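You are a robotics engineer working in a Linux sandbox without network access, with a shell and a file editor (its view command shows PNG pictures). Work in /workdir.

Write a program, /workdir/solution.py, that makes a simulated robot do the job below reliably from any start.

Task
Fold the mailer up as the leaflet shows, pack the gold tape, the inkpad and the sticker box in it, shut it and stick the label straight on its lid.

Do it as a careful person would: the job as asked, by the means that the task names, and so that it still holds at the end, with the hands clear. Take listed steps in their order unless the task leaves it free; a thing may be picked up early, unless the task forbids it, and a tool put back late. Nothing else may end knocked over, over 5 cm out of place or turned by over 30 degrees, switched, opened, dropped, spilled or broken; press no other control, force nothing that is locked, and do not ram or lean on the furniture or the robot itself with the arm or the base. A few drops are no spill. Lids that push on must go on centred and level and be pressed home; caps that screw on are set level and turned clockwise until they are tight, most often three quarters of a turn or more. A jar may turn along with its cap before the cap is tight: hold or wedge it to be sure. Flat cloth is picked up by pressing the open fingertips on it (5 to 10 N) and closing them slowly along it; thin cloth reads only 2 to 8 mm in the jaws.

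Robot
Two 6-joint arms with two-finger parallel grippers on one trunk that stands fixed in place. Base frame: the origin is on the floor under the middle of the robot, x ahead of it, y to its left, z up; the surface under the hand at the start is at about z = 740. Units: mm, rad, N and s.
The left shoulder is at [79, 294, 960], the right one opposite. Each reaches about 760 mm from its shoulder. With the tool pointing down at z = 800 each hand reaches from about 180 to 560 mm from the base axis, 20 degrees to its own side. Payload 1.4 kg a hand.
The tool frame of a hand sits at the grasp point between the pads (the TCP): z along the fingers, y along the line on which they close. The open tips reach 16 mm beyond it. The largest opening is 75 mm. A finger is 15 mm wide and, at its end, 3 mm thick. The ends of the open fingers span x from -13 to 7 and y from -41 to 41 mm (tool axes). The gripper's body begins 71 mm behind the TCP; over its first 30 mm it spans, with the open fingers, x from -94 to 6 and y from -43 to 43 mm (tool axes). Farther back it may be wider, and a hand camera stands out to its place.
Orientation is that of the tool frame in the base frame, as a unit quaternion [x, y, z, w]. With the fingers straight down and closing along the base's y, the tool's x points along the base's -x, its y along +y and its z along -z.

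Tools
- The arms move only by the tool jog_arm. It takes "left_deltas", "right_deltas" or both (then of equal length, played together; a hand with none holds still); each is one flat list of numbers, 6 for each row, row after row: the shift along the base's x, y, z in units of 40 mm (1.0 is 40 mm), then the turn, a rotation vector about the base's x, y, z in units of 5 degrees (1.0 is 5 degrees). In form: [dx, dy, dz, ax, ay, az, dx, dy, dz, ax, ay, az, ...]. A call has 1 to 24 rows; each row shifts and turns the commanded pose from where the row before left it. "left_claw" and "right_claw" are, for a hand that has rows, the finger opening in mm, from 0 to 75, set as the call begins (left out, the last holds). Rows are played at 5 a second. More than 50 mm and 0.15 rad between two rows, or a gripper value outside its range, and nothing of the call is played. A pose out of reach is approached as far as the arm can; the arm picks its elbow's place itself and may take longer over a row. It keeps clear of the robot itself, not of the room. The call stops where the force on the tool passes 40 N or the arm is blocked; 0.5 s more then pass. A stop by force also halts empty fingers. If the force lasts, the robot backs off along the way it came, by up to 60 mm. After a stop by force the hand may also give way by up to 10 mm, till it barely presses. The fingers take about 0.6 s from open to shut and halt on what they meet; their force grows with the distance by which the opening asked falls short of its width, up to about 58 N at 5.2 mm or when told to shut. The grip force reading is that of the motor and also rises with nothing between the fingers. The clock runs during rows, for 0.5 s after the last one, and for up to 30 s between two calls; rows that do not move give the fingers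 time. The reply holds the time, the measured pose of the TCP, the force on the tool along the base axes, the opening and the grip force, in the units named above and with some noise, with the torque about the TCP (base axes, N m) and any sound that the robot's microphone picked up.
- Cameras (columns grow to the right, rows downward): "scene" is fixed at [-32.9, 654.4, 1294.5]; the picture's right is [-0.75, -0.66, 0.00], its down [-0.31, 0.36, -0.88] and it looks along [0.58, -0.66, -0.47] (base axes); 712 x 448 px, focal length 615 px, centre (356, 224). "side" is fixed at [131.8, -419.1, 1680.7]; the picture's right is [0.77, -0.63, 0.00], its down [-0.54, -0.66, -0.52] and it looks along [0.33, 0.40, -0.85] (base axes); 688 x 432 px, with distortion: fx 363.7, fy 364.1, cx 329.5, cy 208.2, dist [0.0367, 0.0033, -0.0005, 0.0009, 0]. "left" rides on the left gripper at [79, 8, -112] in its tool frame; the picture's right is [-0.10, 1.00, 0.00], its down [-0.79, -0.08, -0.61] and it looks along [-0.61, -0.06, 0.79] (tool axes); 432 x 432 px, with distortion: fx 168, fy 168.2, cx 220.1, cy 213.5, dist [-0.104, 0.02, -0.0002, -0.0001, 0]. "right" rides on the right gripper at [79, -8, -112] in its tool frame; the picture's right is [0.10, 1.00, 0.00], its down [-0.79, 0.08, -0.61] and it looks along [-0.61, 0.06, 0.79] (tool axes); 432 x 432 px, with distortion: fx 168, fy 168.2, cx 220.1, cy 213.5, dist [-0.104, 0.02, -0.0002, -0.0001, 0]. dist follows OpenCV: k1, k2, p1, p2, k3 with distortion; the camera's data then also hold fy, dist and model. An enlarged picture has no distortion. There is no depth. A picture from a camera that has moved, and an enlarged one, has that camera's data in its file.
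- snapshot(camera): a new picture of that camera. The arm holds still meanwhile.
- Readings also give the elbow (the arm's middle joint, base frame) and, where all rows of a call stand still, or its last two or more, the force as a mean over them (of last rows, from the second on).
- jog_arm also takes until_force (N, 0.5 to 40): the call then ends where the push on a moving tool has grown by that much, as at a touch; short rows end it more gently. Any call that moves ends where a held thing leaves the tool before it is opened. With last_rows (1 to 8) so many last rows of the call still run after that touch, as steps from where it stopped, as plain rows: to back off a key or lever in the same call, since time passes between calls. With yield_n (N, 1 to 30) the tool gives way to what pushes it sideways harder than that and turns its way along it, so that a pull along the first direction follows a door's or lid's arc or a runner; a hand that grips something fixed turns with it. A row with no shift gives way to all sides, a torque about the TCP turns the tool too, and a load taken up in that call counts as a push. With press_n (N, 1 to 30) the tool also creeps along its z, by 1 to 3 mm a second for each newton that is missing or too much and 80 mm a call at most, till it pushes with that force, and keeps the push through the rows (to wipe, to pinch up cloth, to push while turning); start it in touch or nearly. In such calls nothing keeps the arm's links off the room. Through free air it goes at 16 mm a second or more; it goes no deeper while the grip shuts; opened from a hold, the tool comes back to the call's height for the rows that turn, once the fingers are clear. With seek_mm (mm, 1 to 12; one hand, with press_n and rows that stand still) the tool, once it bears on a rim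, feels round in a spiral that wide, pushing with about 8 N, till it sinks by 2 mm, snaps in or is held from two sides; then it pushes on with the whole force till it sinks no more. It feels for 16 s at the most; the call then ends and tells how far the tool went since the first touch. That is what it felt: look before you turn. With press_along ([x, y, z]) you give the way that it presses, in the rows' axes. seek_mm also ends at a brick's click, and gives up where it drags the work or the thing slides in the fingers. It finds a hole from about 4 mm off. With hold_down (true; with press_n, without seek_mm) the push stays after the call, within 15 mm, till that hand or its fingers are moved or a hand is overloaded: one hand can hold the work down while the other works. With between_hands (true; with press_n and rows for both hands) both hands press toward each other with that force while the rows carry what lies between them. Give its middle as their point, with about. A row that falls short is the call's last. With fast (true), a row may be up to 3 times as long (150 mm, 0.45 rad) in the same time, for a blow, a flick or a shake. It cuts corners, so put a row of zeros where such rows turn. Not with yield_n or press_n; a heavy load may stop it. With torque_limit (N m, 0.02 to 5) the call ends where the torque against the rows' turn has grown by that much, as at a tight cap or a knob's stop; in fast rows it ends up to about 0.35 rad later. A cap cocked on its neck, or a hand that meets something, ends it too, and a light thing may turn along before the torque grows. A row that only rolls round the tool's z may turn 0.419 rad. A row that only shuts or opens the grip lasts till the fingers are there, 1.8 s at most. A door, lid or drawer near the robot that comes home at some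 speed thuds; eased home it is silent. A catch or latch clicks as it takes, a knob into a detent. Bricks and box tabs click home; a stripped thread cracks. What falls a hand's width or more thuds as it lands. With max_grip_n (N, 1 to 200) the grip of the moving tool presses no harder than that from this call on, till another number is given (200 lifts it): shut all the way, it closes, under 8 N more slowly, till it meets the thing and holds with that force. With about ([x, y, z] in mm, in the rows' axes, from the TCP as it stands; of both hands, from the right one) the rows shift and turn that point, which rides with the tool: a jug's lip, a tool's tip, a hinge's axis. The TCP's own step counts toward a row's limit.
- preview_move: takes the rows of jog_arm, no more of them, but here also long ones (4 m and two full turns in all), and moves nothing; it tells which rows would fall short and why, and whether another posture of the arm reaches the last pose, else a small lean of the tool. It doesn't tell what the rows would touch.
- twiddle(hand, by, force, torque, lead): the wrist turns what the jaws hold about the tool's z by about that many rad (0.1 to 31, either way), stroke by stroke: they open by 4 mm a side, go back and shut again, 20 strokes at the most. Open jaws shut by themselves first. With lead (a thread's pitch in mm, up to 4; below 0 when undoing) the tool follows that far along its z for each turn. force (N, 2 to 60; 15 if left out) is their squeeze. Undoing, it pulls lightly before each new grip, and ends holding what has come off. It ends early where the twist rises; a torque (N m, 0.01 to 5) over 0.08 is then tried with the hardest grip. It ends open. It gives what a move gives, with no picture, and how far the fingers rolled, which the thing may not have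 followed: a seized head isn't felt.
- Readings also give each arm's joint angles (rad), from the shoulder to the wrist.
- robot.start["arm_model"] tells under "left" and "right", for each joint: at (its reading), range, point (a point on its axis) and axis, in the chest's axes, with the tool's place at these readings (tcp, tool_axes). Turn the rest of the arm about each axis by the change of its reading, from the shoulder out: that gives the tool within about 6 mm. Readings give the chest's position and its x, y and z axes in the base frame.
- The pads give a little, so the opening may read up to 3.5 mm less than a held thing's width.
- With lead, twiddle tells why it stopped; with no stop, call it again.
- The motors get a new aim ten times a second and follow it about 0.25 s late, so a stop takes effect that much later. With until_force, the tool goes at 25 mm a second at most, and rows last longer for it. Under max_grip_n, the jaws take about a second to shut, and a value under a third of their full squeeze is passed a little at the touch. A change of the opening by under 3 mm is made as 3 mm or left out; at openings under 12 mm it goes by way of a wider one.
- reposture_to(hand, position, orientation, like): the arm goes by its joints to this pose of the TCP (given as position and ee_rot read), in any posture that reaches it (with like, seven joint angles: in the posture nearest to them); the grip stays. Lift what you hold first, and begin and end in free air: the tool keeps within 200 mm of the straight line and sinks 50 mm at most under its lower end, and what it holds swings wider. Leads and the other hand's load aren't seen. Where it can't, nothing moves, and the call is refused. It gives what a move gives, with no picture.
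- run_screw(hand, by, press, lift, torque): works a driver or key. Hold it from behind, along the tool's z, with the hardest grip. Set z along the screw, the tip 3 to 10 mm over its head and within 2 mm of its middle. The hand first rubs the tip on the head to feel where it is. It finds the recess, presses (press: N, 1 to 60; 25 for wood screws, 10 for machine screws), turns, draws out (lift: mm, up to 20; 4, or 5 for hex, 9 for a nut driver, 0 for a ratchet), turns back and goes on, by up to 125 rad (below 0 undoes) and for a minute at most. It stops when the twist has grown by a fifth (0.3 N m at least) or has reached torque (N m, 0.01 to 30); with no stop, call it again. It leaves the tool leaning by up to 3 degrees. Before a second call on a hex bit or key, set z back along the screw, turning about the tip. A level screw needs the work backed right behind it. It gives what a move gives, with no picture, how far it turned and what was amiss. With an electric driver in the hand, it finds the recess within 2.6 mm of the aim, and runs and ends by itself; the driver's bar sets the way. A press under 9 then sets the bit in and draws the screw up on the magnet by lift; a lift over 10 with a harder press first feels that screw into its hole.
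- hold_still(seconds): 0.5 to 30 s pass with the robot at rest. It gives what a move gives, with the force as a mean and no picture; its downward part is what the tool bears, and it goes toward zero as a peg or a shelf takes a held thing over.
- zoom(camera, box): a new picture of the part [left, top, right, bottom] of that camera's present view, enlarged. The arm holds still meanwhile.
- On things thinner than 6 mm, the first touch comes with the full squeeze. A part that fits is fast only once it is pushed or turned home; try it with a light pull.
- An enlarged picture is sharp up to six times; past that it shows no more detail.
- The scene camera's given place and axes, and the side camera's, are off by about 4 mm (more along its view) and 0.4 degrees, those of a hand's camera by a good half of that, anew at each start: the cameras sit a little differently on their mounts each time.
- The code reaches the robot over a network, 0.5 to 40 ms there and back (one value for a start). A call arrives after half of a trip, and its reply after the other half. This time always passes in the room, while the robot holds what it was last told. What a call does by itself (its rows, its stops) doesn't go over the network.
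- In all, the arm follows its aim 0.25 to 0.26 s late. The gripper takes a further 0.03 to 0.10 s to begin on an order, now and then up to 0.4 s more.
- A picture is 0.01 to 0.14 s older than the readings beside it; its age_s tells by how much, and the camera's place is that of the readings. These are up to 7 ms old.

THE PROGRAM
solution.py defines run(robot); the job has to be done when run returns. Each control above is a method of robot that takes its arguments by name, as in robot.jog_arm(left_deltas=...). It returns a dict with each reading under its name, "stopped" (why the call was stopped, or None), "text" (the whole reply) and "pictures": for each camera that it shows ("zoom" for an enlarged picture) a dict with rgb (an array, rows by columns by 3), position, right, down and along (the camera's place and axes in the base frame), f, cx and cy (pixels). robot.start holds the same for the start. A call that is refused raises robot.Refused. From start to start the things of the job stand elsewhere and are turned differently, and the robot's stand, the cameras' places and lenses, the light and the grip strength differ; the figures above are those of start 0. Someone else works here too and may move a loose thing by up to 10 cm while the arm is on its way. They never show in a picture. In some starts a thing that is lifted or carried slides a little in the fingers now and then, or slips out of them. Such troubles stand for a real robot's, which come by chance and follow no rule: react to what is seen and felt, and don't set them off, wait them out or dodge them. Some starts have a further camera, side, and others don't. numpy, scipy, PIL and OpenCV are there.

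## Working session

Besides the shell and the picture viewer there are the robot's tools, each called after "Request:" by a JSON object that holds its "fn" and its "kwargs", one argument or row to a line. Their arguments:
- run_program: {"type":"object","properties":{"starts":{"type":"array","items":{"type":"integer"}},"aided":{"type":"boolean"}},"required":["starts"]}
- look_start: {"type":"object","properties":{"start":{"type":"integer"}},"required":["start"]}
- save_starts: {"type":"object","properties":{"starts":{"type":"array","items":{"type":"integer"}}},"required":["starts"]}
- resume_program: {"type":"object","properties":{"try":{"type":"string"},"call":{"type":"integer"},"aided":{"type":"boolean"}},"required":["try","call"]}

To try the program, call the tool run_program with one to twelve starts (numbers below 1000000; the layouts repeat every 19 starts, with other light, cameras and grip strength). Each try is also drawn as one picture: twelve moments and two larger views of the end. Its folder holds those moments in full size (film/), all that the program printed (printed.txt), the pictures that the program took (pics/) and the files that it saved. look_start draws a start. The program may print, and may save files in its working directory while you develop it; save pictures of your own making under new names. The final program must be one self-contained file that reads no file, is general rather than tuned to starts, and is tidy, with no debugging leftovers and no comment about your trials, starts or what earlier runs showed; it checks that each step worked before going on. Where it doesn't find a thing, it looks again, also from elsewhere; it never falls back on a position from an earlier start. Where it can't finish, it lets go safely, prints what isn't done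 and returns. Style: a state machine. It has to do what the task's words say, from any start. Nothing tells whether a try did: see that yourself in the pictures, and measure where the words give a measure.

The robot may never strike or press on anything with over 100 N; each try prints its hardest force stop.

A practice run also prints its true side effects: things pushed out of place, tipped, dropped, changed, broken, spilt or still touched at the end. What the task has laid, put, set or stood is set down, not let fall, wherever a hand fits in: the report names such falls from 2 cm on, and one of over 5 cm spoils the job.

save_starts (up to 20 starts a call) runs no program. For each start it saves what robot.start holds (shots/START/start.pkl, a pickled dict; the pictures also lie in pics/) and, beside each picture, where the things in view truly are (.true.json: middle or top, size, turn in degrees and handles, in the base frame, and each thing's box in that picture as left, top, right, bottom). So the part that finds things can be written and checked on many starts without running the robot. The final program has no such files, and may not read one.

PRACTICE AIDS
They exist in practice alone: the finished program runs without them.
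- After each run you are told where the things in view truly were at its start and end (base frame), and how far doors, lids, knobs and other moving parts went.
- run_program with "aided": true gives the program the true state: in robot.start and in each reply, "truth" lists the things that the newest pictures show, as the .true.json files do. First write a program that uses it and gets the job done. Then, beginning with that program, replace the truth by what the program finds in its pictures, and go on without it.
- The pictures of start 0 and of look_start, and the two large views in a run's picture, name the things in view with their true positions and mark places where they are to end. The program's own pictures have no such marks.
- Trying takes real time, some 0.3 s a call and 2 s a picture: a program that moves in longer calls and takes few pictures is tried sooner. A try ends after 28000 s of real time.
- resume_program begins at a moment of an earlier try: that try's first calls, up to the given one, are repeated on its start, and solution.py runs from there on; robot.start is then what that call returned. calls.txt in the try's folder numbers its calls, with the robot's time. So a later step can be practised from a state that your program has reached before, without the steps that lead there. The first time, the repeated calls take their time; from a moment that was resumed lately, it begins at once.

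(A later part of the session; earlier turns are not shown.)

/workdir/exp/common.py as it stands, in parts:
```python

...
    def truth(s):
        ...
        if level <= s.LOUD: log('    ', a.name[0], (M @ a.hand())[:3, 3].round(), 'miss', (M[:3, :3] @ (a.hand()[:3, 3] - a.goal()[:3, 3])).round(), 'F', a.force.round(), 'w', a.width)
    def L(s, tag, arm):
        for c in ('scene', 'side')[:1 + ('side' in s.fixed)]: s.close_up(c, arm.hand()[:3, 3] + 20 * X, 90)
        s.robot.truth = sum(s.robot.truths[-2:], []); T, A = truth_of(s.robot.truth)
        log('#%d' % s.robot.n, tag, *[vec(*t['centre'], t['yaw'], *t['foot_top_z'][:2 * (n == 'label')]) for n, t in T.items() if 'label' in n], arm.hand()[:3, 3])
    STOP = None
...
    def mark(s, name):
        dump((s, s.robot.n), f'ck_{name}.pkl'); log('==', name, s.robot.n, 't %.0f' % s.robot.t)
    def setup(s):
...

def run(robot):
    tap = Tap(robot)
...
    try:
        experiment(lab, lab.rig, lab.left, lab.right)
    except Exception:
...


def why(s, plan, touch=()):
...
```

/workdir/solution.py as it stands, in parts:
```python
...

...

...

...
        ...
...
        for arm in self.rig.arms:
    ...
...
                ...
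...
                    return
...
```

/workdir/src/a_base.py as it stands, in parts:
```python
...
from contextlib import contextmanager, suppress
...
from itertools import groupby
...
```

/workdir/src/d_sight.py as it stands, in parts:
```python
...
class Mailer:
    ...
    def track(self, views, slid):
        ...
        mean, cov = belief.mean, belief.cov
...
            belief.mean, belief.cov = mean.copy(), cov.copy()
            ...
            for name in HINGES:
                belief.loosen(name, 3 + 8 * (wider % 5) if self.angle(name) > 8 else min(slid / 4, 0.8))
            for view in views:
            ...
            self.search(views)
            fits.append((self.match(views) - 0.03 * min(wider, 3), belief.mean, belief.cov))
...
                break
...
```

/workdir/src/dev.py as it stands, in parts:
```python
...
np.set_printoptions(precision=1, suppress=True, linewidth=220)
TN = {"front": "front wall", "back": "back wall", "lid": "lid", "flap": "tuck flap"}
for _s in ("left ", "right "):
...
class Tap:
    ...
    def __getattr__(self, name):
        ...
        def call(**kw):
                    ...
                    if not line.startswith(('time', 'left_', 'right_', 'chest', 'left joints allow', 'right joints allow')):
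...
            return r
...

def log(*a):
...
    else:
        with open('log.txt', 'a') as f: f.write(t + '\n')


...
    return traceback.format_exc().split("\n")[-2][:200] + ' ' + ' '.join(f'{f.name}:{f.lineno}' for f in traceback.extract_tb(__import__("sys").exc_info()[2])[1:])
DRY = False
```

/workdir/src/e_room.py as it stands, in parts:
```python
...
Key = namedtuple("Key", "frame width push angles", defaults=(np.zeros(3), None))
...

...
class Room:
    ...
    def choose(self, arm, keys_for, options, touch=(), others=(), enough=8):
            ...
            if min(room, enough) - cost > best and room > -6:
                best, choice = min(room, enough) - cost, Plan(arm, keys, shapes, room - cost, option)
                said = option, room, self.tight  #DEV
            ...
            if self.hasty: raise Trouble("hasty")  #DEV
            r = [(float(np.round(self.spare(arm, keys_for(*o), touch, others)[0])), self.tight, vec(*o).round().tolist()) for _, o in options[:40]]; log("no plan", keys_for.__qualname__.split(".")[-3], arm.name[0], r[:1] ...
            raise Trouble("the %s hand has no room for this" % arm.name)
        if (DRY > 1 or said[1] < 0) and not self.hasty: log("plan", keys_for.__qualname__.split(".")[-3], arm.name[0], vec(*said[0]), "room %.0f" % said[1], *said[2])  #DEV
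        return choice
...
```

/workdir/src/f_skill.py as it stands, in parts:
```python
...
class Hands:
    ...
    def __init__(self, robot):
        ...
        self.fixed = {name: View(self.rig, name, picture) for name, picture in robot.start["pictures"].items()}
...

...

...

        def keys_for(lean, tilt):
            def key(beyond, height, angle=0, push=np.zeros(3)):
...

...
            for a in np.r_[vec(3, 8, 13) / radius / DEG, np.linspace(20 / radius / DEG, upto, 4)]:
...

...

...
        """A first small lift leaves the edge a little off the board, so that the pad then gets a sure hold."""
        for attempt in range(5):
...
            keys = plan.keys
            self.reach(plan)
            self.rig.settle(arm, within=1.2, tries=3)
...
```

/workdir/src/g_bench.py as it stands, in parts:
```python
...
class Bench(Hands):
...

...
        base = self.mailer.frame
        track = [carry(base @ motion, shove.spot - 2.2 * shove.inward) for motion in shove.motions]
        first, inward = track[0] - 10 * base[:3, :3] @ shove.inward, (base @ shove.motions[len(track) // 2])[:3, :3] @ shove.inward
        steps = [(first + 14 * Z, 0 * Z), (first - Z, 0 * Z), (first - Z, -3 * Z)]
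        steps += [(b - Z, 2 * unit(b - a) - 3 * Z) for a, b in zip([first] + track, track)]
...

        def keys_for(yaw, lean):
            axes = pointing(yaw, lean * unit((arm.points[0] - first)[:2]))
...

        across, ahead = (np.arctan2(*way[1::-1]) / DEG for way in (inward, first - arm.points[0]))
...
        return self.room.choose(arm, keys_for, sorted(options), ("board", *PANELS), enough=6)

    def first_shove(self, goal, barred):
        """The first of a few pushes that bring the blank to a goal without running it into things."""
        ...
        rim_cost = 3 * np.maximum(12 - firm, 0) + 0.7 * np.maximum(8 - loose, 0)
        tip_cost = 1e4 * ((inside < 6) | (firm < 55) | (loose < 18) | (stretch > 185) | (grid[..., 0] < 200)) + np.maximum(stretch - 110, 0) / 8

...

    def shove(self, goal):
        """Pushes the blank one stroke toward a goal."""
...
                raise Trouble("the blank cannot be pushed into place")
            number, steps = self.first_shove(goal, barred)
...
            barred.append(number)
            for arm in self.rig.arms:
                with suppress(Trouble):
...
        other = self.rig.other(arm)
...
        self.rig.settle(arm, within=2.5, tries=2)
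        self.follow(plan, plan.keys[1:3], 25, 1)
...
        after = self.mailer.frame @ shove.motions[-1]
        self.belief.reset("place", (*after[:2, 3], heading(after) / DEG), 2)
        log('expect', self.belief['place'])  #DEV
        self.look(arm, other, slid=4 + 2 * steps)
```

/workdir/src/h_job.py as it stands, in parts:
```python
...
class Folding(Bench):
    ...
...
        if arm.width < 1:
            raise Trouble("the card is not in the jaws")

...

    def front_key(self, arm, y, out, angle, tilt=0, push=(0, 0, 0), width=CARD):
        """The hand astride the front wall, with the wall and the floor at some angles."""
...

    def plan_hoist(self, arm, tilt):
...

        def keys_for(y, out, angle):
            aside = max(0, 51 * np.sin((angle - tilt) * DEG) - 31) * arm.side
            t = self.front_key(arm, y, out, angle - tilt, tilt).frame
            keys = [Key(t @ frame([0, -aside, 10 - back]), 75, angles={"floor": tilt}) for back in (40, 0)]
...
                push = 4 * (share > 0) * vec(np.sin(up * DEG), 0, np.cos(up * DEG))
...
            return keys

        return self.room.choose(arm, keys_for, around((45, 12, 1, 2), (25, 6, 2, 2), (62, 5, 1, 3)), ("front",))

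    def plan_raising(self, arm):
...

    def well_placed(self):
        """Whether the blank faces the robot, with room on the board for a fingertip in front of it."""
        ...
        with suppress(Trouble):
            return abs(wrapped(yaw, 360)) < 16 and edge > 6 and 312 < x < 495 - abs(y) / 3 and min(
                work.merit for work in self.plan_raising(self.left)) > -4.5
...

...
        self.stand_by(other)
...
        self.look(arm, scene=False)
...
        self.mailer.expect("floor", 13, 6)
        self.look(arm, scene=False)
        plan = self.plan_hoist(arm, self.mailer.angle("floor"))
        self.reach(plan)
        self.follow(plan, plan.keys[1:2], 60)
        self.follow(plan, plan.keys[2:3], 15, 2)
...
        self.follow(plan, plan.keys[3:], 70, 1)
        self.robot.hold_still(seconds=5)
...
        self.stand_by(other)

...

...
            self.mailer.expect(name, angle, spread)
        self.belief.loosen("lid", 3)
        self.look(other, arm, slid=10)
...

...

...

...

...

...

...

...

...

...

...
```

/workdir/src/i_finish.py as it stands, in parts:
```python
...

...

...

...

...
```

```bash
cd /workdir; python3 - <<'E'
exec(open('/workdir/tools/ed.py').read())
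sub('e','self.tight, o.tolist()) for _, o in options[:150]]; log("no plan", r[:1], max(r, default=0))','self.tight, vec(*o).round().tolist()) for _, o in options[:40]]; log("no plan", keys_for.__qualname__.split(".")[-3], arm.name[0], r[:1], max(r, default=0))')
sub('e','r = [(round(self.spare(arm, keys_for(*o), touch, others)[0], 0),','r = [(float(np.round(self.spare(arm, keys_for(*o), touch, others)[0])),')
sub('e','if (DRY or said[1] < 1) and','if (DRY > 1 or said[1] < 0) and')
put('g','plan_shove','''
    def plan_shove(self, arm, shove):
        """A closed hand, pressed lightly on the board, pushes the blank along by its edge."""
        base = self.mailer.frame
        track = [carry(base @ motion, shove.spot - 2.2 * shove.inward) for motion in shove.motions]
        first, inward = track[0] - 10 * base[:3, :3] @ shove.inward, (base @ shove.motions[len(track) // 2])[:3, :3] @ shove.inward
        steps = [(first + 14 * Z, 0 * Z), (first - Z, 0 * Z), (first - Z, -3 * Z)]
        steps += [(b - Z, 2 * unit(b - a) - 3 * Z) for a, b in zip([first] + track, track)]
        steps += [(track[-1] - 3 * inward, 0 * Z), (track[-1] - 6 * inward + 35 * Z, 0 * Z)]

        def keys_for(yaw, lean):
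            axes = pointing(yaw, lean * unit((arm.points[0] - first)[:2]))
            return [Key(frame(point, axes) @ frame(np.clip(60 * axes[2, 0], -6, 6) * X), 0, push) for point, push in steps]

        across, ahead = (np.arctan2(*way[1::-1]) / DEG for way in (inward, first - arm.points[0]))
        options = [(abs(off) / 30 + abs(wrapped(across + half + off - ahead, 360)) / 90 + abs(lean) / 12, (across + half + off, lean))
                   for half in (0, 180) for off in (0, -20, 20) for lean in (-16, -8, 0, 8, 15, 22, 28)]
        return self.room.choose(arm, keys_for, sorted(options), ("board", *PANELS), enough=6)
''')
put('g','shove','''
    def shove(self, goal):
        """Pushes the blank one stroke toward a goal."""
        barred, plans = [], []
        while not any(plan.merit > -1 for plan in plans):
            if len(barred) > 12:
                raise Trouble("the blank cannot be pushed into place")
            number, steps = self.first_shove(goal, barred)
            shove, plans = SHOVES[number]._replace(motions=SHOVES[number].motions[:steps + 1]), []
            barred.append(number)
            for arm in self.rig.arms:
                with suppress(Trouble):
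                    plans.append(self.plan_shove(arm, shove))
        arm = max(plans, key=lambda plan: plan.merit).arm
        other = self.rig.other(arm)
        self.hover(other, carry(self.room.blocks["board"].frame, [-90, other.side * 380, 200]), -55)
        plan = self.approach(lambda: self.plan_shove(arm, shove), other)
        self.rig.settle(arm, within=2.5, tries=2)
        self.follow(plan, plan.keys[1:3], 25, 1)
        self.follow(plan, plan.keys[3:-2], 45, 1)
        self.follow(plan, plan.keys[-2:], 45)
        after = self.mailer.frame @ shove.motions[-1]
        self.belief.reset("place", (*after[:2, 3], heading(after) / DEG), 2)
        log('expect', self.belief['place'])  #DEV
        self.look(arm, other, slid=4 + 2 * steps)
''')
sub('g',"(stretch > 185) | (grid[..., 0] < 215)","(stretch > 185) | (grid[..., 0] < 200)")
sub('d','for wider in (0, 1, 2.5):','for wider, enough in ((0, 0.7), (1, 0.7), (2.5, 0.35), (5.5, 0)):')
sub('d','3 + 8 * wider if','3 + 8 * (wider % 5) if')
sub('d','if fits[-1][0] > 0.7:','if max(fit[0] for fit in fits) > enough:')
sub('d','0.03 * wider','0.03 * min(wider, 3)')
put('h','plan_hoist','''
    def plan_hoist(self, arm, tilt):
        """Takes the front wall's raised edge and lifts the floor by it, as nearly upright as the arms' reach allows."""
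        top = np.interp(self.belief["place"][0], (425, 470), (82, 62))

        def keys_for(y, out, angle):
            aside = max(0, 51 * np.sin((angle - tilt) * DEG) - 31) * arm.side
            t = self.front_key(arm, y, out, angle - tilt, tilt).frame
            keys = [Key(t @ frame([0, -aside, 10 - back]), 75, angles={"floor": tilt}) for back in (40, 0)]
            for share, up in zip(np.linspace(0, 1, 7), np.linspace(3, top, 7)):
                push = 4 * (share > 0) * vec(np.sin(up * DEG), 0, np.cos(up * DEG))
                keys.append(self.front_key(arm, y, out, angle + share * (top + 13 - angle) - up, up, push, 0))
            return keys

        return self.room.choose(arm, keys_for, around((45, 12, 1, 2), (25, 6, 2, 2), (62, 5, 1, 3)), ("front",))
''')
put('h','plan_raising','''
    def plan_raising(self, arm):
        works = [self.plan_flick(arm), self.plan_hoist(arm, 12)]
        nearer = np.interp(self.belief["place"][0], (425, 470), (0, 12))
        stances = around((103 - nearer, 4, 1, 2), (15, 15, 2, 3), (-90 + nearer, 10, 2, 2), (31, 6, 2, 2))
        return works + [self.plan_hold(works, 70 - 2 * nearer, 20, stances)]
''')
sub('h','315 < x < 485 - abs(y) / 3','312 < x < 495 - abs(y) / 3')
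put('f','plan_flick','''
    def plan_flick(self, arm, lean=17):
        """Raises the blank's front edge off the board with the pad of one finger, turning it round the back crease."""
        width, pivot, radius, squeeze, upto = 30, vec(51.5, 50, 0), 153.8, 5, 45

        def keys_for(lean, tilt):
            def key(beyond, height, angle=0, push=np.zeros(3)):
                t = self.pose(arm, pivot - (radius + beyond) * turn(angle * DEG * Y) @ X + height * Z, -90, lean, tilt)
                t = t @ frame(np.sign(t[:3, 1] @ self.toward(arm, X)) * width / 2 * Y)
                return Key(shifted(t, 6 * abs(t[2, 0]) * Z), width, self.toward(arm, push), {"floor": angle})

            keys = [key(4.5, 7), key(3.5, -1.5), key(-2, -1.5, 0, vec(1.5, 0, -2)), key(-2, -1.5, 0, vec(squeeze, 0, -4))]
            for a in np.r_[vec(3, 8, 13) / radius / DEG, np.linspace(20 / radius / DEG, upto, 4)]:
                keys.append(key(-2, 0, a, turn(a * DEG * Y) @ [squeeze * (1 - a / 170), 0, min(0.06 * radius * a * DEG, 1.6)]))
            return keys + [key(44, 0, upto)._replace(angles=None)]

        return self.room.choose(arm, keys_for, around((lean, 3, 1, 1), (0, 4, 1, 1)), ("board", "front"))
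''')
sub('f','def flick(self, *what):','def flick(self, arm):')
sub('f','''            plan = self.plan_flick(*what, lean=17 if attempt % 2 else 11)
            arm, keys = plan.arm, plan.keys
''','''            plan = self.plan_flick(arm, 17 if attempt % 2 else 11)
            keys = plan.keys
''')
sub('e','Plan = namedtuple("Plan", "arm keys shapes merit")','Plan = namedtuple("Plan", "arm keys shapes merit option")')
sub('e','Plan(arm, keys, shapes, room - cost)','Plan(arm, keys, shapes, room - cost, option)')
put('h','raise_front2','');put('h','release_front','')
put('h','raise_front','''
    def raise_walls(self):
        """Gets hold of the front wall and works the creases of that and of the back wall loose."""
        arm, other = self.rig.arms
        self.stand_by(other)
        self.approach(lambda: self.plan_flick(arm))
        self.hold(self.approach(lambda: self.plan_raising(arm)[2], arm))
        self.look(arm, scene=False)
        self.flick(arm)
        self.mailer.expect("floor", 13, 6)
        self.look(arm, scene=False)
        plan = self.plan_hoist(arm, self.mailer.angle("floor"))
        self.reach(plan)
        self.follow(plan, plan.keys[1:2], 60)
        self.follow(plan, plan.keys[2:3], 15, 2)
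        self.check_grip(arm)
        self.follow(plan, plan.keys[3:], 70, 1)
        self.robot.hold_still(seconds=5)
        self.follow(plan, [key._replace(push=0 * Z) for key in plan.keys[:1:-1] if key.angles["floor"] > 32], 90)
        self.mailer.expect("floor", 40, 6)
        self.stand_by(other)

        def crank(*angles):
            return [self.front_key(arm, *plan.option[:2], front, floor, vec(-1, 0, -3) * (floor <= 0), 0) for front, floor in angles]

        self.follow(plan, crank((45, 30), (66, 14), (85, 0), (100, -1)), 70, 1)
        for name, angle, spread in (("floor", 0, 1), ("back", 0.65 * (plan.keys[-1].angles["floor"] - 9), 8), ("front", 95, 4)):
            self.mailer.expect(name, angle, spread)
        self.belief.loosen("lid", 3)
        self.look(other, arm, slid=10)
        self.check_grip(arm)
        with self.mailer.supposing({"front": 70}):
            place = self.place_for(lambda: [self.plan_front(arm), self.plan_back(arm)])[0]
        self.belief.reset("place", place, 2)
        self.follow(plan, crank((100, -1), (112, -1)), 50)
        self.robot.hold_still(seconds=4)
        self.rig.move(arm, crank((70, 0))[0].frame, speed=60, push=0 * Z)
        self.ungrip(arm, 40)
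        self.mailer.expect("front", 65, 8)
        self.look(arm, other, slid=6)

    def plan_front(self, arm):
        return self.plan_bend(arm, "front", (-83, 30), 230, [(-45, 15, 33)])
''')
put('h','set_front','''
    def set_front(self):
        """Overbends the front wall, so that it stays upright."""
        arm = self.left
        plan = self.approach(lambda: self.plan_front(arm))
        self.hold(self.plan_hold([plan], 26, 22, around((24, 4, 1, 1), (15, 12, 2, 3), (-90, 15, 1, 3), (37, 6, 2, 1))))
        self.look(arm, scene=False)
        plan = self.plan_front(arm)
        self.reach(plan)
        self.bend(plan, "front", 150, 12)
        self.rig.move(arm, arm.goal() @ frame(-40 * Z))
        self.look(arm, slid=3)
        self.check_angle("front", 73)
''')
sub('h','''    def set_back(self, arm):
        plan, other = self.plan_back(arm), self.rig.other(arm)
        self.reach(plan)
        self.hold([Plan(arm, plan.keys[:7], plan.shapes[:7], 0)], 30, 20,
                  around((-5, 5, 1, 1), (35, 12, 2, 3), (-90, 15, 1, 1), (31, 6, 2, 1)))
''','''    def set_back(self):
        """Overbends the back wall, so that it stays upright."""
        arm, other = self.rig.arms
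        plan = self.plan_back(arm)
        self.reach(plan)
        self.let_go(other)
        self.hold(self.plan_hold([plan._replace(keys=plan.keys[:7], shapes=plan.shapes[:7])], 30, 20,
                                 around((-5, 5, 1, 1), (35, 12, 2, 3), (-90, 15, 1, 1), (31, 6, 2, 1))))
''')
sub('h',"        self.mark('back')  #DEV\n",'        self.check_angle("back", 74)\n')
sub('h','''        if arm.width < 1:
            raise Trouble("the card is not in the jaws")
''','        self.check_grip(arm)\n')
sub('h','''    def front_key(self''','''    @staticmethod
    def check_grip(arm):
        if arm.width < 1:
            raise Trouble("the card is not in the jaws")

    def check_angle(self, name, least):
        if self.mailer.angle(name) < least:
            raise Trouble("the crease of the %s stays at %.0f degrees" % (name, self.mailer.angle(name)))

    def front_key(self''')
put('h','fold_ears','''
    def gauge(self, names, point, *arms):
        """Measures the angles of some small panels in enlarged pictures of a point of the mailer."""
        views = [self.close_up(arm.name, carry(self.mailer.frame, point), 75) for arm in arms]
        self.before(views)  #DEV
        for name in names:
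            angle, merit = self.mailer.gauge(views, name, 0, 120)
            if merit > 0.06:
                self.mailer.expect(name, angle, 3)
            log('gauge', name, angle, '%.2f' % merit, 'true', truth_of(sum(self.robot.truths[-4:], []))[1].get(name))  #DEV

    def fold_ears(self, arm):
        """With the other hand holding the front wall, bends both ears of one side in."""
        def plan_works():
            works = [self.plan_ear(arm, "back"), self.plan_ear(arm, "front")]
            with self.mailer.supposing(dict.fromkeys(ears_of(arm), 88)):
                return works + [self.plan_sweep(arm)]

        other = self.rig.other(arm)
        self.stand_by(arm)
        self.holder = self.grip_front(other, *self.place_for(plan_works))
        self.reach(self.plan_ear(arm, "back"))
        self.look(arm, other, slid=4)
        for force in (5, 6.5, 8):
            slack = [which for which in ("back", "front") if self.mailer.angle("%s %s ear" % (arm.name, which)) < 78]
            if not slack:
                break
            for which in slack:
                self.fold_ear(arm, which, force)
            self.belief.loosen("back", 8)
            self.look(arm, other, slid=5)
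            self.gauge(ears_of(arm), [0, arm.side * 95, 35], arm)
        for name in ears_of(arm):
            self.check_angle(name, 70)
''')
sub('h','def fold_ear(self, arm, which):','def fold_ear(self, arm, which, force):')
sub('h','(arm.name, which), 140, 5)','(arm.name, which), 115 + 5 * force, force)')
sub('h','''        self.upright = upright
        self.mark(arm.name + '_swept')  #DEV

    def latch(self, arm):
        other, upright = self.rig.other(arm), self.upright
''','''
    def latch(self, arm):
        """Locks the tab of a rolled side wall in its slot."""
        other = self.rig.other(arm)
''')
sub('h','''        upright = self.mailer.angle("back") > 86
        if upright:''','''        if self.latched or self.mailer.angle("back") > 86:''')
sub('h','        if not upright:\n','        if not other.claw:\n')
sub('h',"        self.mark(arm.name + '_rolled')  #DEV\n",'')
sub('h','''    def roll(self, arm):
''','''    def roll(self, arm):
        """Raises a side wall and rolls its inner wall over the ears."""
''')
# ---- finish
put('i','plan_lay','''
    def slot(self, name, taken):
        """The first free place for one of the goods in a row across the box."""
        places = np.arange(-70, 71 - GOODS[name]) + GOODS[name] / 2
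        return max(places, key=lambda y: min([8] + [abs(y - at) - (GOODS[name] + GOODS[other]) / 2 for other, at in taken.items()]))

    def plan_lay(self, arm, name, lean, slot):
        """Lowers one of the goods into its slot. The hand may lean a little less than when it took hold."""
        def keys_for(x, y, yaw, tip):
            foot = carry(self.mailer.frame, [x, y, CARD - 1 + GOODS[name] / 2 * np.sin(tip * DEG)])
            t = self.round_thing(foot, yaw + heading(self.mailer.frame) / DEG, lean - tip)
            return [Key(shifted(t, up * Z), GOODS[name] + 8) for up in (66, 30, 0)]

        options = around((-3, 3, 1, 1), (slot, 4, 2, 1), (-90, 8, 1, 1), (np.clip(lean - 30, 0, 8), 4, 0, 2))
        return self.room.choose(arm, keys_for, options, ("floor", "board", *GOODS), enough=3)
''')
put('i','share_out','''
    def turn_box(self):
        """Turns the box end on to the arm that packs, whose wrist then passes the lid. The far goods go in first."""
        arm, other = self.rig.arms
        self.seek(arm, GOODS)
        self.stand_by(arm)
        leans, slots = {name: self.plan_pick(arm, name).option[1] for name in GOODS}, {}
        self.order = sorted(GOODS, key=leans.get, reverse=True)
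        for name in self.order:
            slots[name] = self.slot(name, slots)
        self.grip_front(other, self.place_for(lambda: [self.plan_lay(arm, name, leans[name], slots[name]) for name in GOODS], 40)[0])
        self.ungrip(other)
        self.stand_by(other)
        self.look(other, slid=5)

    def is_packed(self, name):
        x, y, _ = carry(inverse(self.mailer.frame), self.room.blocks[name].frame[:3, 3])
        if abs(x) < 45 and abs(y) < 80:
            self.packed[name] = y
        return name in self.packed

    def sight(self, arm, name):
        """Hovers over one of the goods till that is seen to stay in its place."""
        for _ in range(4):
            before = self.room.blocks[name].frame[:3, 3]
            plan = self.plan_pick(arm, name)
            self.room.travel(arm, plan.keys[-1].frame, 75)
            if not self.find(name, [self.close_up(arm.name, before, 130)], before, 45):
                self.seek(arm, [name])
            elif np.linalg.norm(self.room.blocks[name].frame[:3, 3] - before) < 20:
                return
        raise Trouble("the %s is not where it was seen" % name)
''')
put('i','pack','''
    def pack(self):
        """Puts the next of the goods in the box."""
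        arm, name = self.left, next(name for name in self.order if name not in self.packed)
        if name not in self.room.blocks:
            self.seek(arm, [name])
        if self.is_packed(name):
            return

        def check_hold():
            log(name, 'width', arm.width)  #DEV
            if arm.width < 10:
                arm.cargo = []
                raise Trouble("the %s has slipped out of the fingers" % name)

        self.sight(arm, name)
        plan = self.plan_pick(arm, name)
        self.reach(plan)
        self.rig.settle(arm, within=2, tries=2)
        self.follow(plan, plan.keys[1:2], 40, 1)
        self.rig.grip(arm, 0, 7, max_grip_n=14)
        thing, lean, slot = self.room.blocks.pop(name), plan.option[1], self.slot(name, self.packed)
        arm.cargo = [(inverse(plan.keys[1].frame) @ thing.frame, *thing.solid())]
        self.rig.move(arm, plan.keys[2].frame, speed=80)
        check_hold()
        self.room.travel(arm, self.plan_lay(arm, name, lean, slot).keys[0].frame, speed=150)
        check_hold()
        self.look(arm, slid=3)
        plan = self.plan_lay(arm, name, lean, slot)
        self.rig.move(arm, plan.keys[0].frame, speed=40)
        self.rig.settle(arm, within=1.5, tries=2)
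        self.rig.move(arm, plan.keys[-1].frame, speed=45, rest=1)
        self.W(arm, 0)  #DEV
        thing.frame = arm.hand() @ arm.cargo.pop()[0]
        self.rig.grip(arm, GOODS[name] + 12, max_grip_n=200)
        self.rig.move(arm, plan.keys[0].frame, speed=60)
        if not (self.find(name, [self.close_up(arm.name, thing.frame[:3, 3], 110)], thing.frame[:3, 3], 30) and self.is_packed(name)):
            raise Trouble("the %s is not seen in the box" % name)
''')
sub('i','''"""Gives a plan to grip one of the goods, and how far the hand leans in it."""''','''"""Grips one of the goods across its flats, leaning the hand as far as the reach calls for."""''')
sub('i','''        plan = self.room.choose(arm, keys_for, sorted(options), (name, "board"), self.room.other(arm), 5)
        return plan, np.arccos(-plan.keys[0].frame[2, 2]) / DEG
''','''        return self.room.choose(arm, keys_for, sorted(options), (name, "board"), self.room.other(arm), 5)
''')
sub('i','''        views = [self.close_up(hand.name, carry(self.mailer.frame, [30, arm.side * 80, 105]), 70) for hand in (arm, other)]
        self.before(views)  #DEV
        angle, merit = self.mailer.gauge(views, name, 0, 120)
        log(angle, merit)  #DEV
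        self.mailer.expect(name, angle, 3)
        self.mark(arm.name + '_wing')  #DEV
''','''        self.gauge([name], [30, arm.side * 80, 105], arm, other)
        self.check_angle(name, 76)
''')
sub('i','''        name, other = arm.name + " wing", self.rig.other(arm)
''','''        name, other = arm.name + " wing", self.rig.other(arm)
        for good in GOODS:
            self.room.blocks.pop(good, None)
        self.stand_by(arm)
''')
sub('i','''    def twist_flap(self, arm):
        plan = self.plan_twist(arm)
        self.reach(plan)
''','''    def twist_flap(self):
        arm = self.right
        plan = self.approach(lambda: self.plan_twist(arm))
''')
sub('i',"        self.mark('twist')  #DEV\n",'        self.check_grip(arm)\n')
sub('i',"        self.mark('shut')  #DEV\n",'        self.check_angle("lid", 83)\n')
sub('i','''    def shut(self, arm):
        other, plan = self.rig.other(arm), self.plan_shut(arm)
''','''    def shut(self):
        """Takes the bent flap over from the other hand and brings the lid down with the flap inside the front wall."""
        arm, other = self.rig.arms
        plan = self.plan_shut(arm)
''')
sub('i','''    def plan_stick(self''','''    def peel_label(self):
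        arm, near = self.right, self.room.blocks["label"].frame[:3, 3]
        self.stand_by(self.left)
        self.hover(arm, near + [-10, 0, 75], 10, 15)
        if not self.find("label", [self.close_up(arm.name, near, 110)], near, 40):
            self.seek(arm, ["label"])
        plan = self.plan_peel(arm, self.room.blocks["label"].frame)
        self.reach(plan)
        self.rig.settle(arm, within=1.5, tries=2)
        self.follow(plan, plan.keys[1:3], 30, 1)
        self.rig.settle(arm, within=1.5, tries=2)
        self.follow(plan, plan.keys[3:4], 30, 3)
        for key in plan.keys[4:]:
            self.follow(plan, [key], 25, 1)
            log('peel lag %.0f' % gap(arm.hand(), arm.goal())[0])  #DEV
            if gap(arm.hand(), arm.goal())[0] > 26:
                raise Trouble("the label does not peel off")
        self.corner = plan.option[:2]
        del self.room.blocks["label"]
        self.L('peeled', arm)  #DEV

    def plan_stick(self''')
sub('i','''    def stick_label(self, arm):
        other = self.rig.other(arm)
        end, out = 1, 10
''','''    def stick_label(self):
        (other, arm), (end, out) = self.rig.arms, self.corner
''')
sub('i','''        self.stand_by(arm)
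        self.follow(dab, dab.keys[4:], 25)
        dab = self.plan_dabs(other, lattice((19, -19, 3), (-35 * end, 35 * end, 6)), self.room.other(other))
        self.follow(dab, dab.keys, 40)
''','''        self.stand_by(other)
        self.stand_by(arm)
        dab = self.plan_dabs(other, lattice((19, -19, 3), (-35 * end, 35 * end, 6)), self.room.other(other))
        self.reach(dab)
        self.follow(dab, dab.keys, 40)
''')
sub('exp/common.py',"class Lab(Job if 'Job' in globals() else Hands):","class Lab(Job):")
sub('i','class Job(Folding):','class Finishing(Folding):')
put('exp/common.py','locate','')
sub('exp/common.py',"print('CHECKPOINT', name, s.robot.n, 't', s.robot.t)","log('==', name, s.robot.n, 't %.0f' % s.robot.t)")
put('exp/common.py','run','''
def run(robot):
    tap = Tap(robot)
    if RESUME: lab, tap.n = undump(zlib.decompress(base64.b64decode(RESUME)), tap)
    else: lab = Lab(tap); lab.setup()
    try:
        experiment(lab, lab.rig, lab.left, lab.right)
    except Exception:
        log(trace()); print(trace())
''')
sub('src/dev.py',"print('   !', self.n, line[:300])","log('   !', self.n, line[:150])")
put('src/dev.py','log','''
def log(*a):
    t = ' '.join(np.array2string(x, precision=1, separator=',').replace(' ', '').replace('.,', ',').replace('.]', ']') if isinstance(x, np.ndarray) else str(x) for x in a)
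    if DRY or 'envsrc' in log.__code__.co_filename: print(t)
    else:
        with open('log.txt', 'a') as f: f.write(t + '\\n')


def trace():
    return traceback.format_exc().split("\\n")[-2][:200] + ' ' + ' '.join(f'{f.name}:{f.lineno}' for f in traceback.extract_tb(__import__("sys").exc_info()[2])[1:])
''')
E
grep -n "def L(s" exp/common.py | head -2
cat > src/j_main.py <<'E'


# ---------------------------------------------------------------- the state machine

State = namedtuple("State", "action following fallback tries")


class Job(Finishing):
    """Goes from state to state. After trouble it lets go, looks again and takes up the work at a fallback state."""

    def states(self):
        left, right = self.rig.arms
        return {"survey": State(self.survey, "arrange", "survey", 3),
                "arrange": State(self.arrange, "raise walls", "arrange", 3),
                "raise walls": State(self.raise_walls, "front wall", "arrange", 3),
                "front wall": State(self.set_front, "back wall", "front wall", 3),
                "back wall": State(self.set_back, "left ears", "back wall", 3),
                "left ears": State(partial(self.fold_ears, left), "left wall", "left ears", 3),
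                "left wall": State(partial(self.roll, left), "left tab", "left ears", 3),
                "left tab": State(partial(self.latch, left), "right ears", "left ears", 3),
                "right ears": State(partial(self.fold_ears, right), "right wall", "right ears", 3),
                "right wall": State(partial(self.roll, right), "right tab", "right ears", 3),
                "right tab": State(partial(self.latch, right), "turn box", "right ears", 3),
                "turn box": State(self.turn_box, "first good", "turn box", 3),
                "first good": State(self.pack, "second good", "first good", 5),
                "second good": State(self.pack, "third good", "second good", 5),
                "third good": State(self.pack, "left wing", "third good", 5),
                "left wing": State(partial(self.fold_wing, left), "right wing", "left wing", 3),
                "right wing": State(partial(self.fold_wing, right), "flap", "right wing", 3),
                "flap": State(self.twist_flap, "lid", "flap", 3),
                "lid": State(self.shut, "peel label", "flap", 3),
                "peel label": State(self.peel_label, "stick label", "peel label", 3),
                "stick label": State(self.stick_label, "done", "stick label", 2)}

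    def recover(self):
        """Lets go of the card, takes both hands aside and looks at the mailer anew."""
        for arm in self.rig.arms:
            with suppress(Trouble):
                self.rig.press(arm, np.zeros(3), rows=2)
                self.rig.grip(arm, max(arm.width + 12, 30) if arm.width < 50 else arm.claw, max_grip_n=200)
                self.rig.move(arm, shifted(arm.goal() @ frame(-35 * Z), 5 * Z), speed=60)
        self.mailer.expect("back", self.mailer.angle("back") + self.mailer.angle("floor"), 5)
        self.mailer.expect("floor", 0, 0.5)
        if "feeder" in self.room.blocks:
            for arm in self.rig.arms:
                with suppress(Trouble):
                    self.stand_by(arm)
            self.look(*self.rig.arms, slid=15)

    def work(self, name="survey"):
        states = self.states()
        while name != "done":
            state = states[name]
            if self.entering(name): return  #DEV
            self.attempts[name] += 1
            try:
                state.action()
                name = state.following
            except (Trouble, self.robot.Refused) as trouble:
                print("%s: %s" % (name, trouble))
                log('TROUBLE', trace())  #DEV
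                self.recover()
                if self.attempts[name] >= state.tries:
                    print("Not done: " + ", ".join(list(states)[list(states).index(name):]))
                    return
                name = state.fallback


def run(robot):
    Job(robot).work()
E
python3 - <<'E'
exec(open('/workdir/tools/ed.py').read())
sub('a','from functools import lru_cache','from functools import lru_cache, partial')
sub('f','self.attempts, self.latched, self.packed = Counter(), [], []','''self.attempts = Counter()                               # how often each state has been entered
        self.latched, self.order, self.packed = [], [], {}      # finished sides; the goods in turn; their places in the box
        self.holder = self.corner = None                        # how the front wall and the label are held''')
t=open('/workdir/exp/common.py').read()
if 'def L(s' not in t: sub('exp/common.py',"        for c in ('scene', 'side')[:1","    def L(s, tag, arm):\n        for c in ('scene', 'side')[:1")
sub('exp/common.py',"    def mark(s, name):","""    STOP = None
    def entering(s, name):
        s.mark(name.replace(' ', '_') + ('%d' % s.attempts[name] if s.attempts[name] else ''))
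        return name == s.STOP
    def mark(s, name):""")
sub('tools/dry.py',"G['DRY']=True","G['DRY']=int(os.environ.get('V',1));G['Lab'].mark=lambda s,n:print(n,end='; ');G['Lab'].check_angle=lambda *a:0")
sub('tools/dry.py',"a.width=max(a.claw,2)","a.width=max(a.claw,2) if o0.get('max_grip_n')!=14 else 40")
sub('tools/dry.py',"claws=None,**o):","claws=None,**o0):")
sub('tools/dry.py',"f[2,3]=c[2];return f,1","f[2,3]=c[2]\n    if a[0]==30: f[:3,3]=c\n    return f,1")
E
cat > exp/e1.py <<'E'
def experiment(s, rig, L, R):
    s.work()
E
tools/build.py exp/e1.py; F='^plan hover\|^expect\|^shove plan\|^gauge\|^peel lag\|width'; (for i in 3 4 13; do echo == $i; tools/dry.py $i; done > /tmp/d1 2>&1 & for i in 5 9 17; do echo == $i; tools/dry.py $i; done > /tmp/d2 2>&1; wait; cat /tmp/d1 /tmp/d2 | grep -v "$F" | cut -c1-220)
```

```text
== 3
survey; arrange; placed [411,23,1] edge 10
raise_walls; place [405,-10,0] 5.7
front_wall; back_wall; left_ears; place [405,20,0] 6.0
left_wall; left_tab;     near other left [13. 10.] row 0 of 7
right_ears; place [405,50,0] 5.7
right_wall; right_tab; turn_box; place [405,20,40] 4.9
    near other left [ 3. -2.] row 36 of 43
first good: the inkpad has slipped out of the fingers
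TROUBLE sol.Trouble: the inkpad has slipped out of the fingers pack:2148 check_hold:2135
    near other left [ 2. -2.] row 0 of 2
    near other left [ 2. -2.] row 0 of 3
    near other left [12.  5.] row 0 of 6
    near other right [17.  9.] row 0 of 2
    near other right [17.  9.] row 0 of 3
    near other right [16. 12.] row 0 of 6
    near other left [-9. -6.] row 44 of 45
first good: the inkpad has slipped out of the fingers
TROUBLE sol.Trouble: the inkpad has slipped out of the fingers pack:2148 check_hold:2135
    near other left [-6. -3.] row 0 of 2
    near other left [-6. -3.] row 0 of 3
    near other left [-3.  2.] row 0 of 6
    near other right [15.  9.] row 0 of 2
    near other right [15.  9.] row 0 of 3
    near other right [11.  6.] row 0 of 6
    near other left [19. 13.] row 0 of 19
    near other left [-12.  -5.] row 52 of 57
first good: the inkpad has slipped out of the fingers
TROUBLE sol.Trouble: the inkpad has slipped out of the fingers pack:2148 check_hold:2135
    near other left [-6. -3.] row 0 of 2
    near other left [-6. -3.] row 0 of 3
    near other left [-8. -2.] row 0 of 6
    near other right [15.  7.] row 0 of 2
    near other right [15.  7.] row 0 of 3
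    near other right [12.  6.] row 0 of 6
    near other left [19. 13.] row 0 of 19
    near other left [-12. -12.] row 40 of 42
first good: the inkpad has slipped out of the fingers
TROUBLE sol.Trouble: the inkpad has slipped out of the fingers pack:2148 check_hold:2135
    near other left [-6. -3.] row 0 of 2
    near other left [-6. -3.] row 0 of 3
    near other left [-7. -2.] row 0 of 6
    near other right [15.  7.] row 0 of 2
    near other right [15.  7.] row 0 of 3
    near other right [13.  6.] row 0 of 6
    near other left [19. 13.] row 0 of 19
    near other left [-11.  -7.] row 44 of 49
first good: the inkpad has slipped out of the fingers
TROUBLE sol.Trouble: the inkpad has slipped out of the fingers pack:2148 check_hold:2135
    near other left [-6. -3.] row 0 of 2
    near other left [-6. -3.] row 0 of 3
    near other left [-7. -2.] row 0 of 6
    near other right [15.  7.] row 0 of 2
    near other right [15.  7.] row 0 of 3
    near other right [13.  6.] row 0 of 6
    near other left [18. 13.] row 0 of 19
Not done: first good, second good, third good, left wing, right wing, flap, lid, peel label, stick label
dry done 661 s; cpu 40
== 4
survey; arrange; placed [262,-26,1] edge 10
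placed [270.2,1.1,-0.2] edge 19
no plan plan_shove l [(-inf, ('reach', 5), [9.0, 0.0])] (-23.0, ('trunk', 2), [29.0, 0.0])
plan plan_shove r [28.6,-16] room -2 trunk 1
no plan plan_shove l [(-inf, ('reach', 5), [9.0, 0.0])] (-25.0, ('trunk', 2), [29.0, 8.0])
plan plan_shove r [28.7,-16] room -2 trunk 1
plan plan_shove l [-26,-16] room -2 trunk 1
no plan plan_shove r [(-inf, ('reach', 5), [-6.0, 0.0])] (-23.0, ('trunk', 2), [-26.0, 0.0])
plan plan_shove l [-26.1,-16] room -2 trunk 1
no plan plan_shove r [(-inf, ('reach', 5), [-6.0, 0.0])] (-23.0, ('trunk', 2), [-26.0, 0.0])
plan plan_shove l [-26.1,-16] room -2 trunk 1
no plan plan_shove r [(-inf, ('reach', 5), [-6.0, 0.0])] (-23.0, ('trunk', 2), [-26.0, 0.0])
placed [278.7,-25.9,1] edge 26
plan plan_shove l [265.9,8] room -4 trunk 7
placed [287.9,5.1,-6.6] edge 44
no plan plan_shove l [(-inf, ('reach', 6), [5.0, 0.0])] (-26.0, ('trunk', 2), [25.0, 8.0])
plan plan_shove r [25.2,-16] room -5 trunk 1
no plan plan_shove l [(-inf, ('reach', 6), [5.0, 0.0])] (-26.0, ('trunk', 2), [25.0, 8.0])
plan plan_shove r [25,-16] room -5 trunk 1
plan plan_shove r [167.5,8] room -6 trunk 0
placed [292.9,4.9,-9.5] edge 52
no plan plan_shove l [(-inf, ('reach', 6), [-1.0, 0.0])] (-27.0, ('trunk', 2), [19.0, 8.0])
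no plan plan_shove r [(-23.0, ('trunk', 1), [-1.0, 0.0])] (-7.0, ('trunk', 1), [19.0, -16.0])
no plan plan_shove l [(-inf, ('reach', 6), [-1.0, 0.0])] (-27.0, ('trunk', 2), [19.0, 8.0])
no plan plan_shove r [(-23.0, ('trunk', 1), [-1.0, 0.0])] (-7.0, ('trunk', 1), [19.0, -16.0])
no plan plan_shove l [(-inf, ('reach', 6), [-1.0, 0.0])] (-27.0, ('trunk', 2), [19.0, 8.0])
no plan plan_shove r [(-23.0, ('trunk', 1), [-1.0, 0.0])] (-7.0, ('trunk', 1), [19.0, -16.0])
placed [299.3,17.5,-10.1] edge 59
no plan plan_shove l [(-23.0, ('trunk', 1), [-11.0, 0.0])] (-7.0, ('trunk', 1), [-31.0, -16.0])
no plan plan_shove r [(-23.0, ('trunk', 2), [-11.0, 0.0])] (-21.0, ('trunk', 1), [9.0, -8.0])
no plan plan_shove l [(-inf, ('reach', 7), [-1.0, 0.0])] (-23.0, ('trunk', 2), [19.0, 0.0])
no plan plan_shove r [(-23.0, ('trunk', 1), [-1.0, 0.0])] (-8.0, ('trunk', 1), [19.0, -16.0])
no plan plan_shove l [(-inf, ('reach', 6), [-1.0, 0.0])] (-27.0, ('trunk', 2), [19.0, 8.0])
no plan plan_shove r [(-23.0, ('trunk', 1), [-1.0, 0.0])] (-8.0, ('trunk', 1), [19.0, -16.0])
no plan plan_shove l [(-inf, ('reach', 7), [-1.0, 0.0])] (-23.0, ('trunk', 2), [19.0, 0.0])
no plan plan_shove r [(-23.0, ('trunk', 1), [-1.0, 0.0])] (-8.0, ('trunk', 1), [19.0, -16.0])
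no plan plan_shove l [(-23.0, ('trunk', 1), [-13.0, 0.0])] (-6.0, ('trunk', 1), [-33.0, -16.0])
no plan plan_shove r [(-23.0, ('trunk', 2), [-13.0, 0.0])] (-22.0, ('trunk', 1), [7.0, -8.0])
no plan plan_shove l [(-23.0, ('trunk', 1), [-13.0, 0.0])] (-6.0, ('trunk', 1), [-33.0, -16.0])
no plan plan_shove r [(-23.0, ('trunk', 2), [-13.0, 0.0])] (-22.0, ('trunk', 1), [7.0, -8.0])
placed [301.1,3.5,-9.5] edge 60
no plan plan_shove l [(-inf, ('reach', 5), [-1.0, 0.0])] (-27.0, ('trunk', 2), [19.0, 8.0])
plan plan_shove r [19.2,-16] room -4 trunk 2
no plan plan_shove l [(-inf, ('reach', 5), [-1.0, 0.0])] (-27.0, ('trunk', 2), [19.0, 8.0])
plan plan_shove r [19.4,-16] room -4 trunk 2
no plan plan_shove l [(-inf, ('reach', 5), [-1.0, 0.0])] (-27.0, ('trunk', 2), [19.0, 8.0])
plan plan_shove r [19.5,-16] room -4 trunk 2
no plan plan_shove l [(-23.0, ('trunk', 1), [-13.0, 0.0])] (-7.0, ('trunk', 1), [-33.0, -16.0])
no plan plan_shove r [(-23.0, ('trunk', 2), [-13.0, 0.0])] (-21.0, ('trunk', 1), [7.0, -8.0])
placed [307.5,16.1,-10.1] edge 67
no plan plan_shove l [(-inf, ('reach', 6), [-1.0, 0.0])] (-26.0, ('trunk', 0), [179.0, 0.0])
plan plan_shove r [18.9,-16] room -2 trunk 1
no plan plan_shove l [(-inf, ('reach', 6), [-1.0, 0.0])] (-26.0, ('trunk', 0), [179.0, 0.0])
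plan plan_shove r [18.8,-16] room -2 trunk 1
no plan plan_shove l [(-inf, ('reach', 6), [-1.0, 0.0])] (-23.0, ('trunk', 2), [19.0, 0.0])
plan plan_shove r [18.7,-16] room -3 trunk 1
placed [308.5,5.4,-7.5] edge 65
no plan plan_shove l [(-inf, ('reach', 5), [1.0, 0.0])] (-18.0, ('trunk', 0), [181.0, 0.0])
plan plan_shove r [21.2,-16] room -0 trunk 1
no plan plan_shove l [(-inf, ('reach', 5), [1.0, 0.0])] (-18.0, ('trunk', 0), [181.0, 0.0])
plan plan_shove r [21.4,-16] room -0 trunk 1
no plan plan_shove l [(-inf, ('reach', 5), [1.0, 0.0])] (-18.0, ('trunk', 0), [181.0, 0.0])
plan plan_shove r [21.4,-16] room -0 trunk 1
placed [312.5,8.2,-10.5] edge 73
plan plan_flick l [14,4] room -3 trunk 0
raise_walls; plan plan_flick l [14,4] room -3 trunk 0
plan plan_flick l [14,4] room -3 trunk 0
plan plan_flick l [14,4] room -3 trunk 0
plan plan_flick l [14,4] room -3 trunk 0
plan plan_flick l [14,4] room -3 trunk 0
place [405,-10,0] 5.7
front_wall; back_wall; left_ears; place [405,20,0] 6.0
left_wall; left_tab;     near other left [12.  8.] row 0 of 7
right_ears; place [380,80,12] 4.4
right_wall; right_tab; turn_box; place [405,20,40] 6.0
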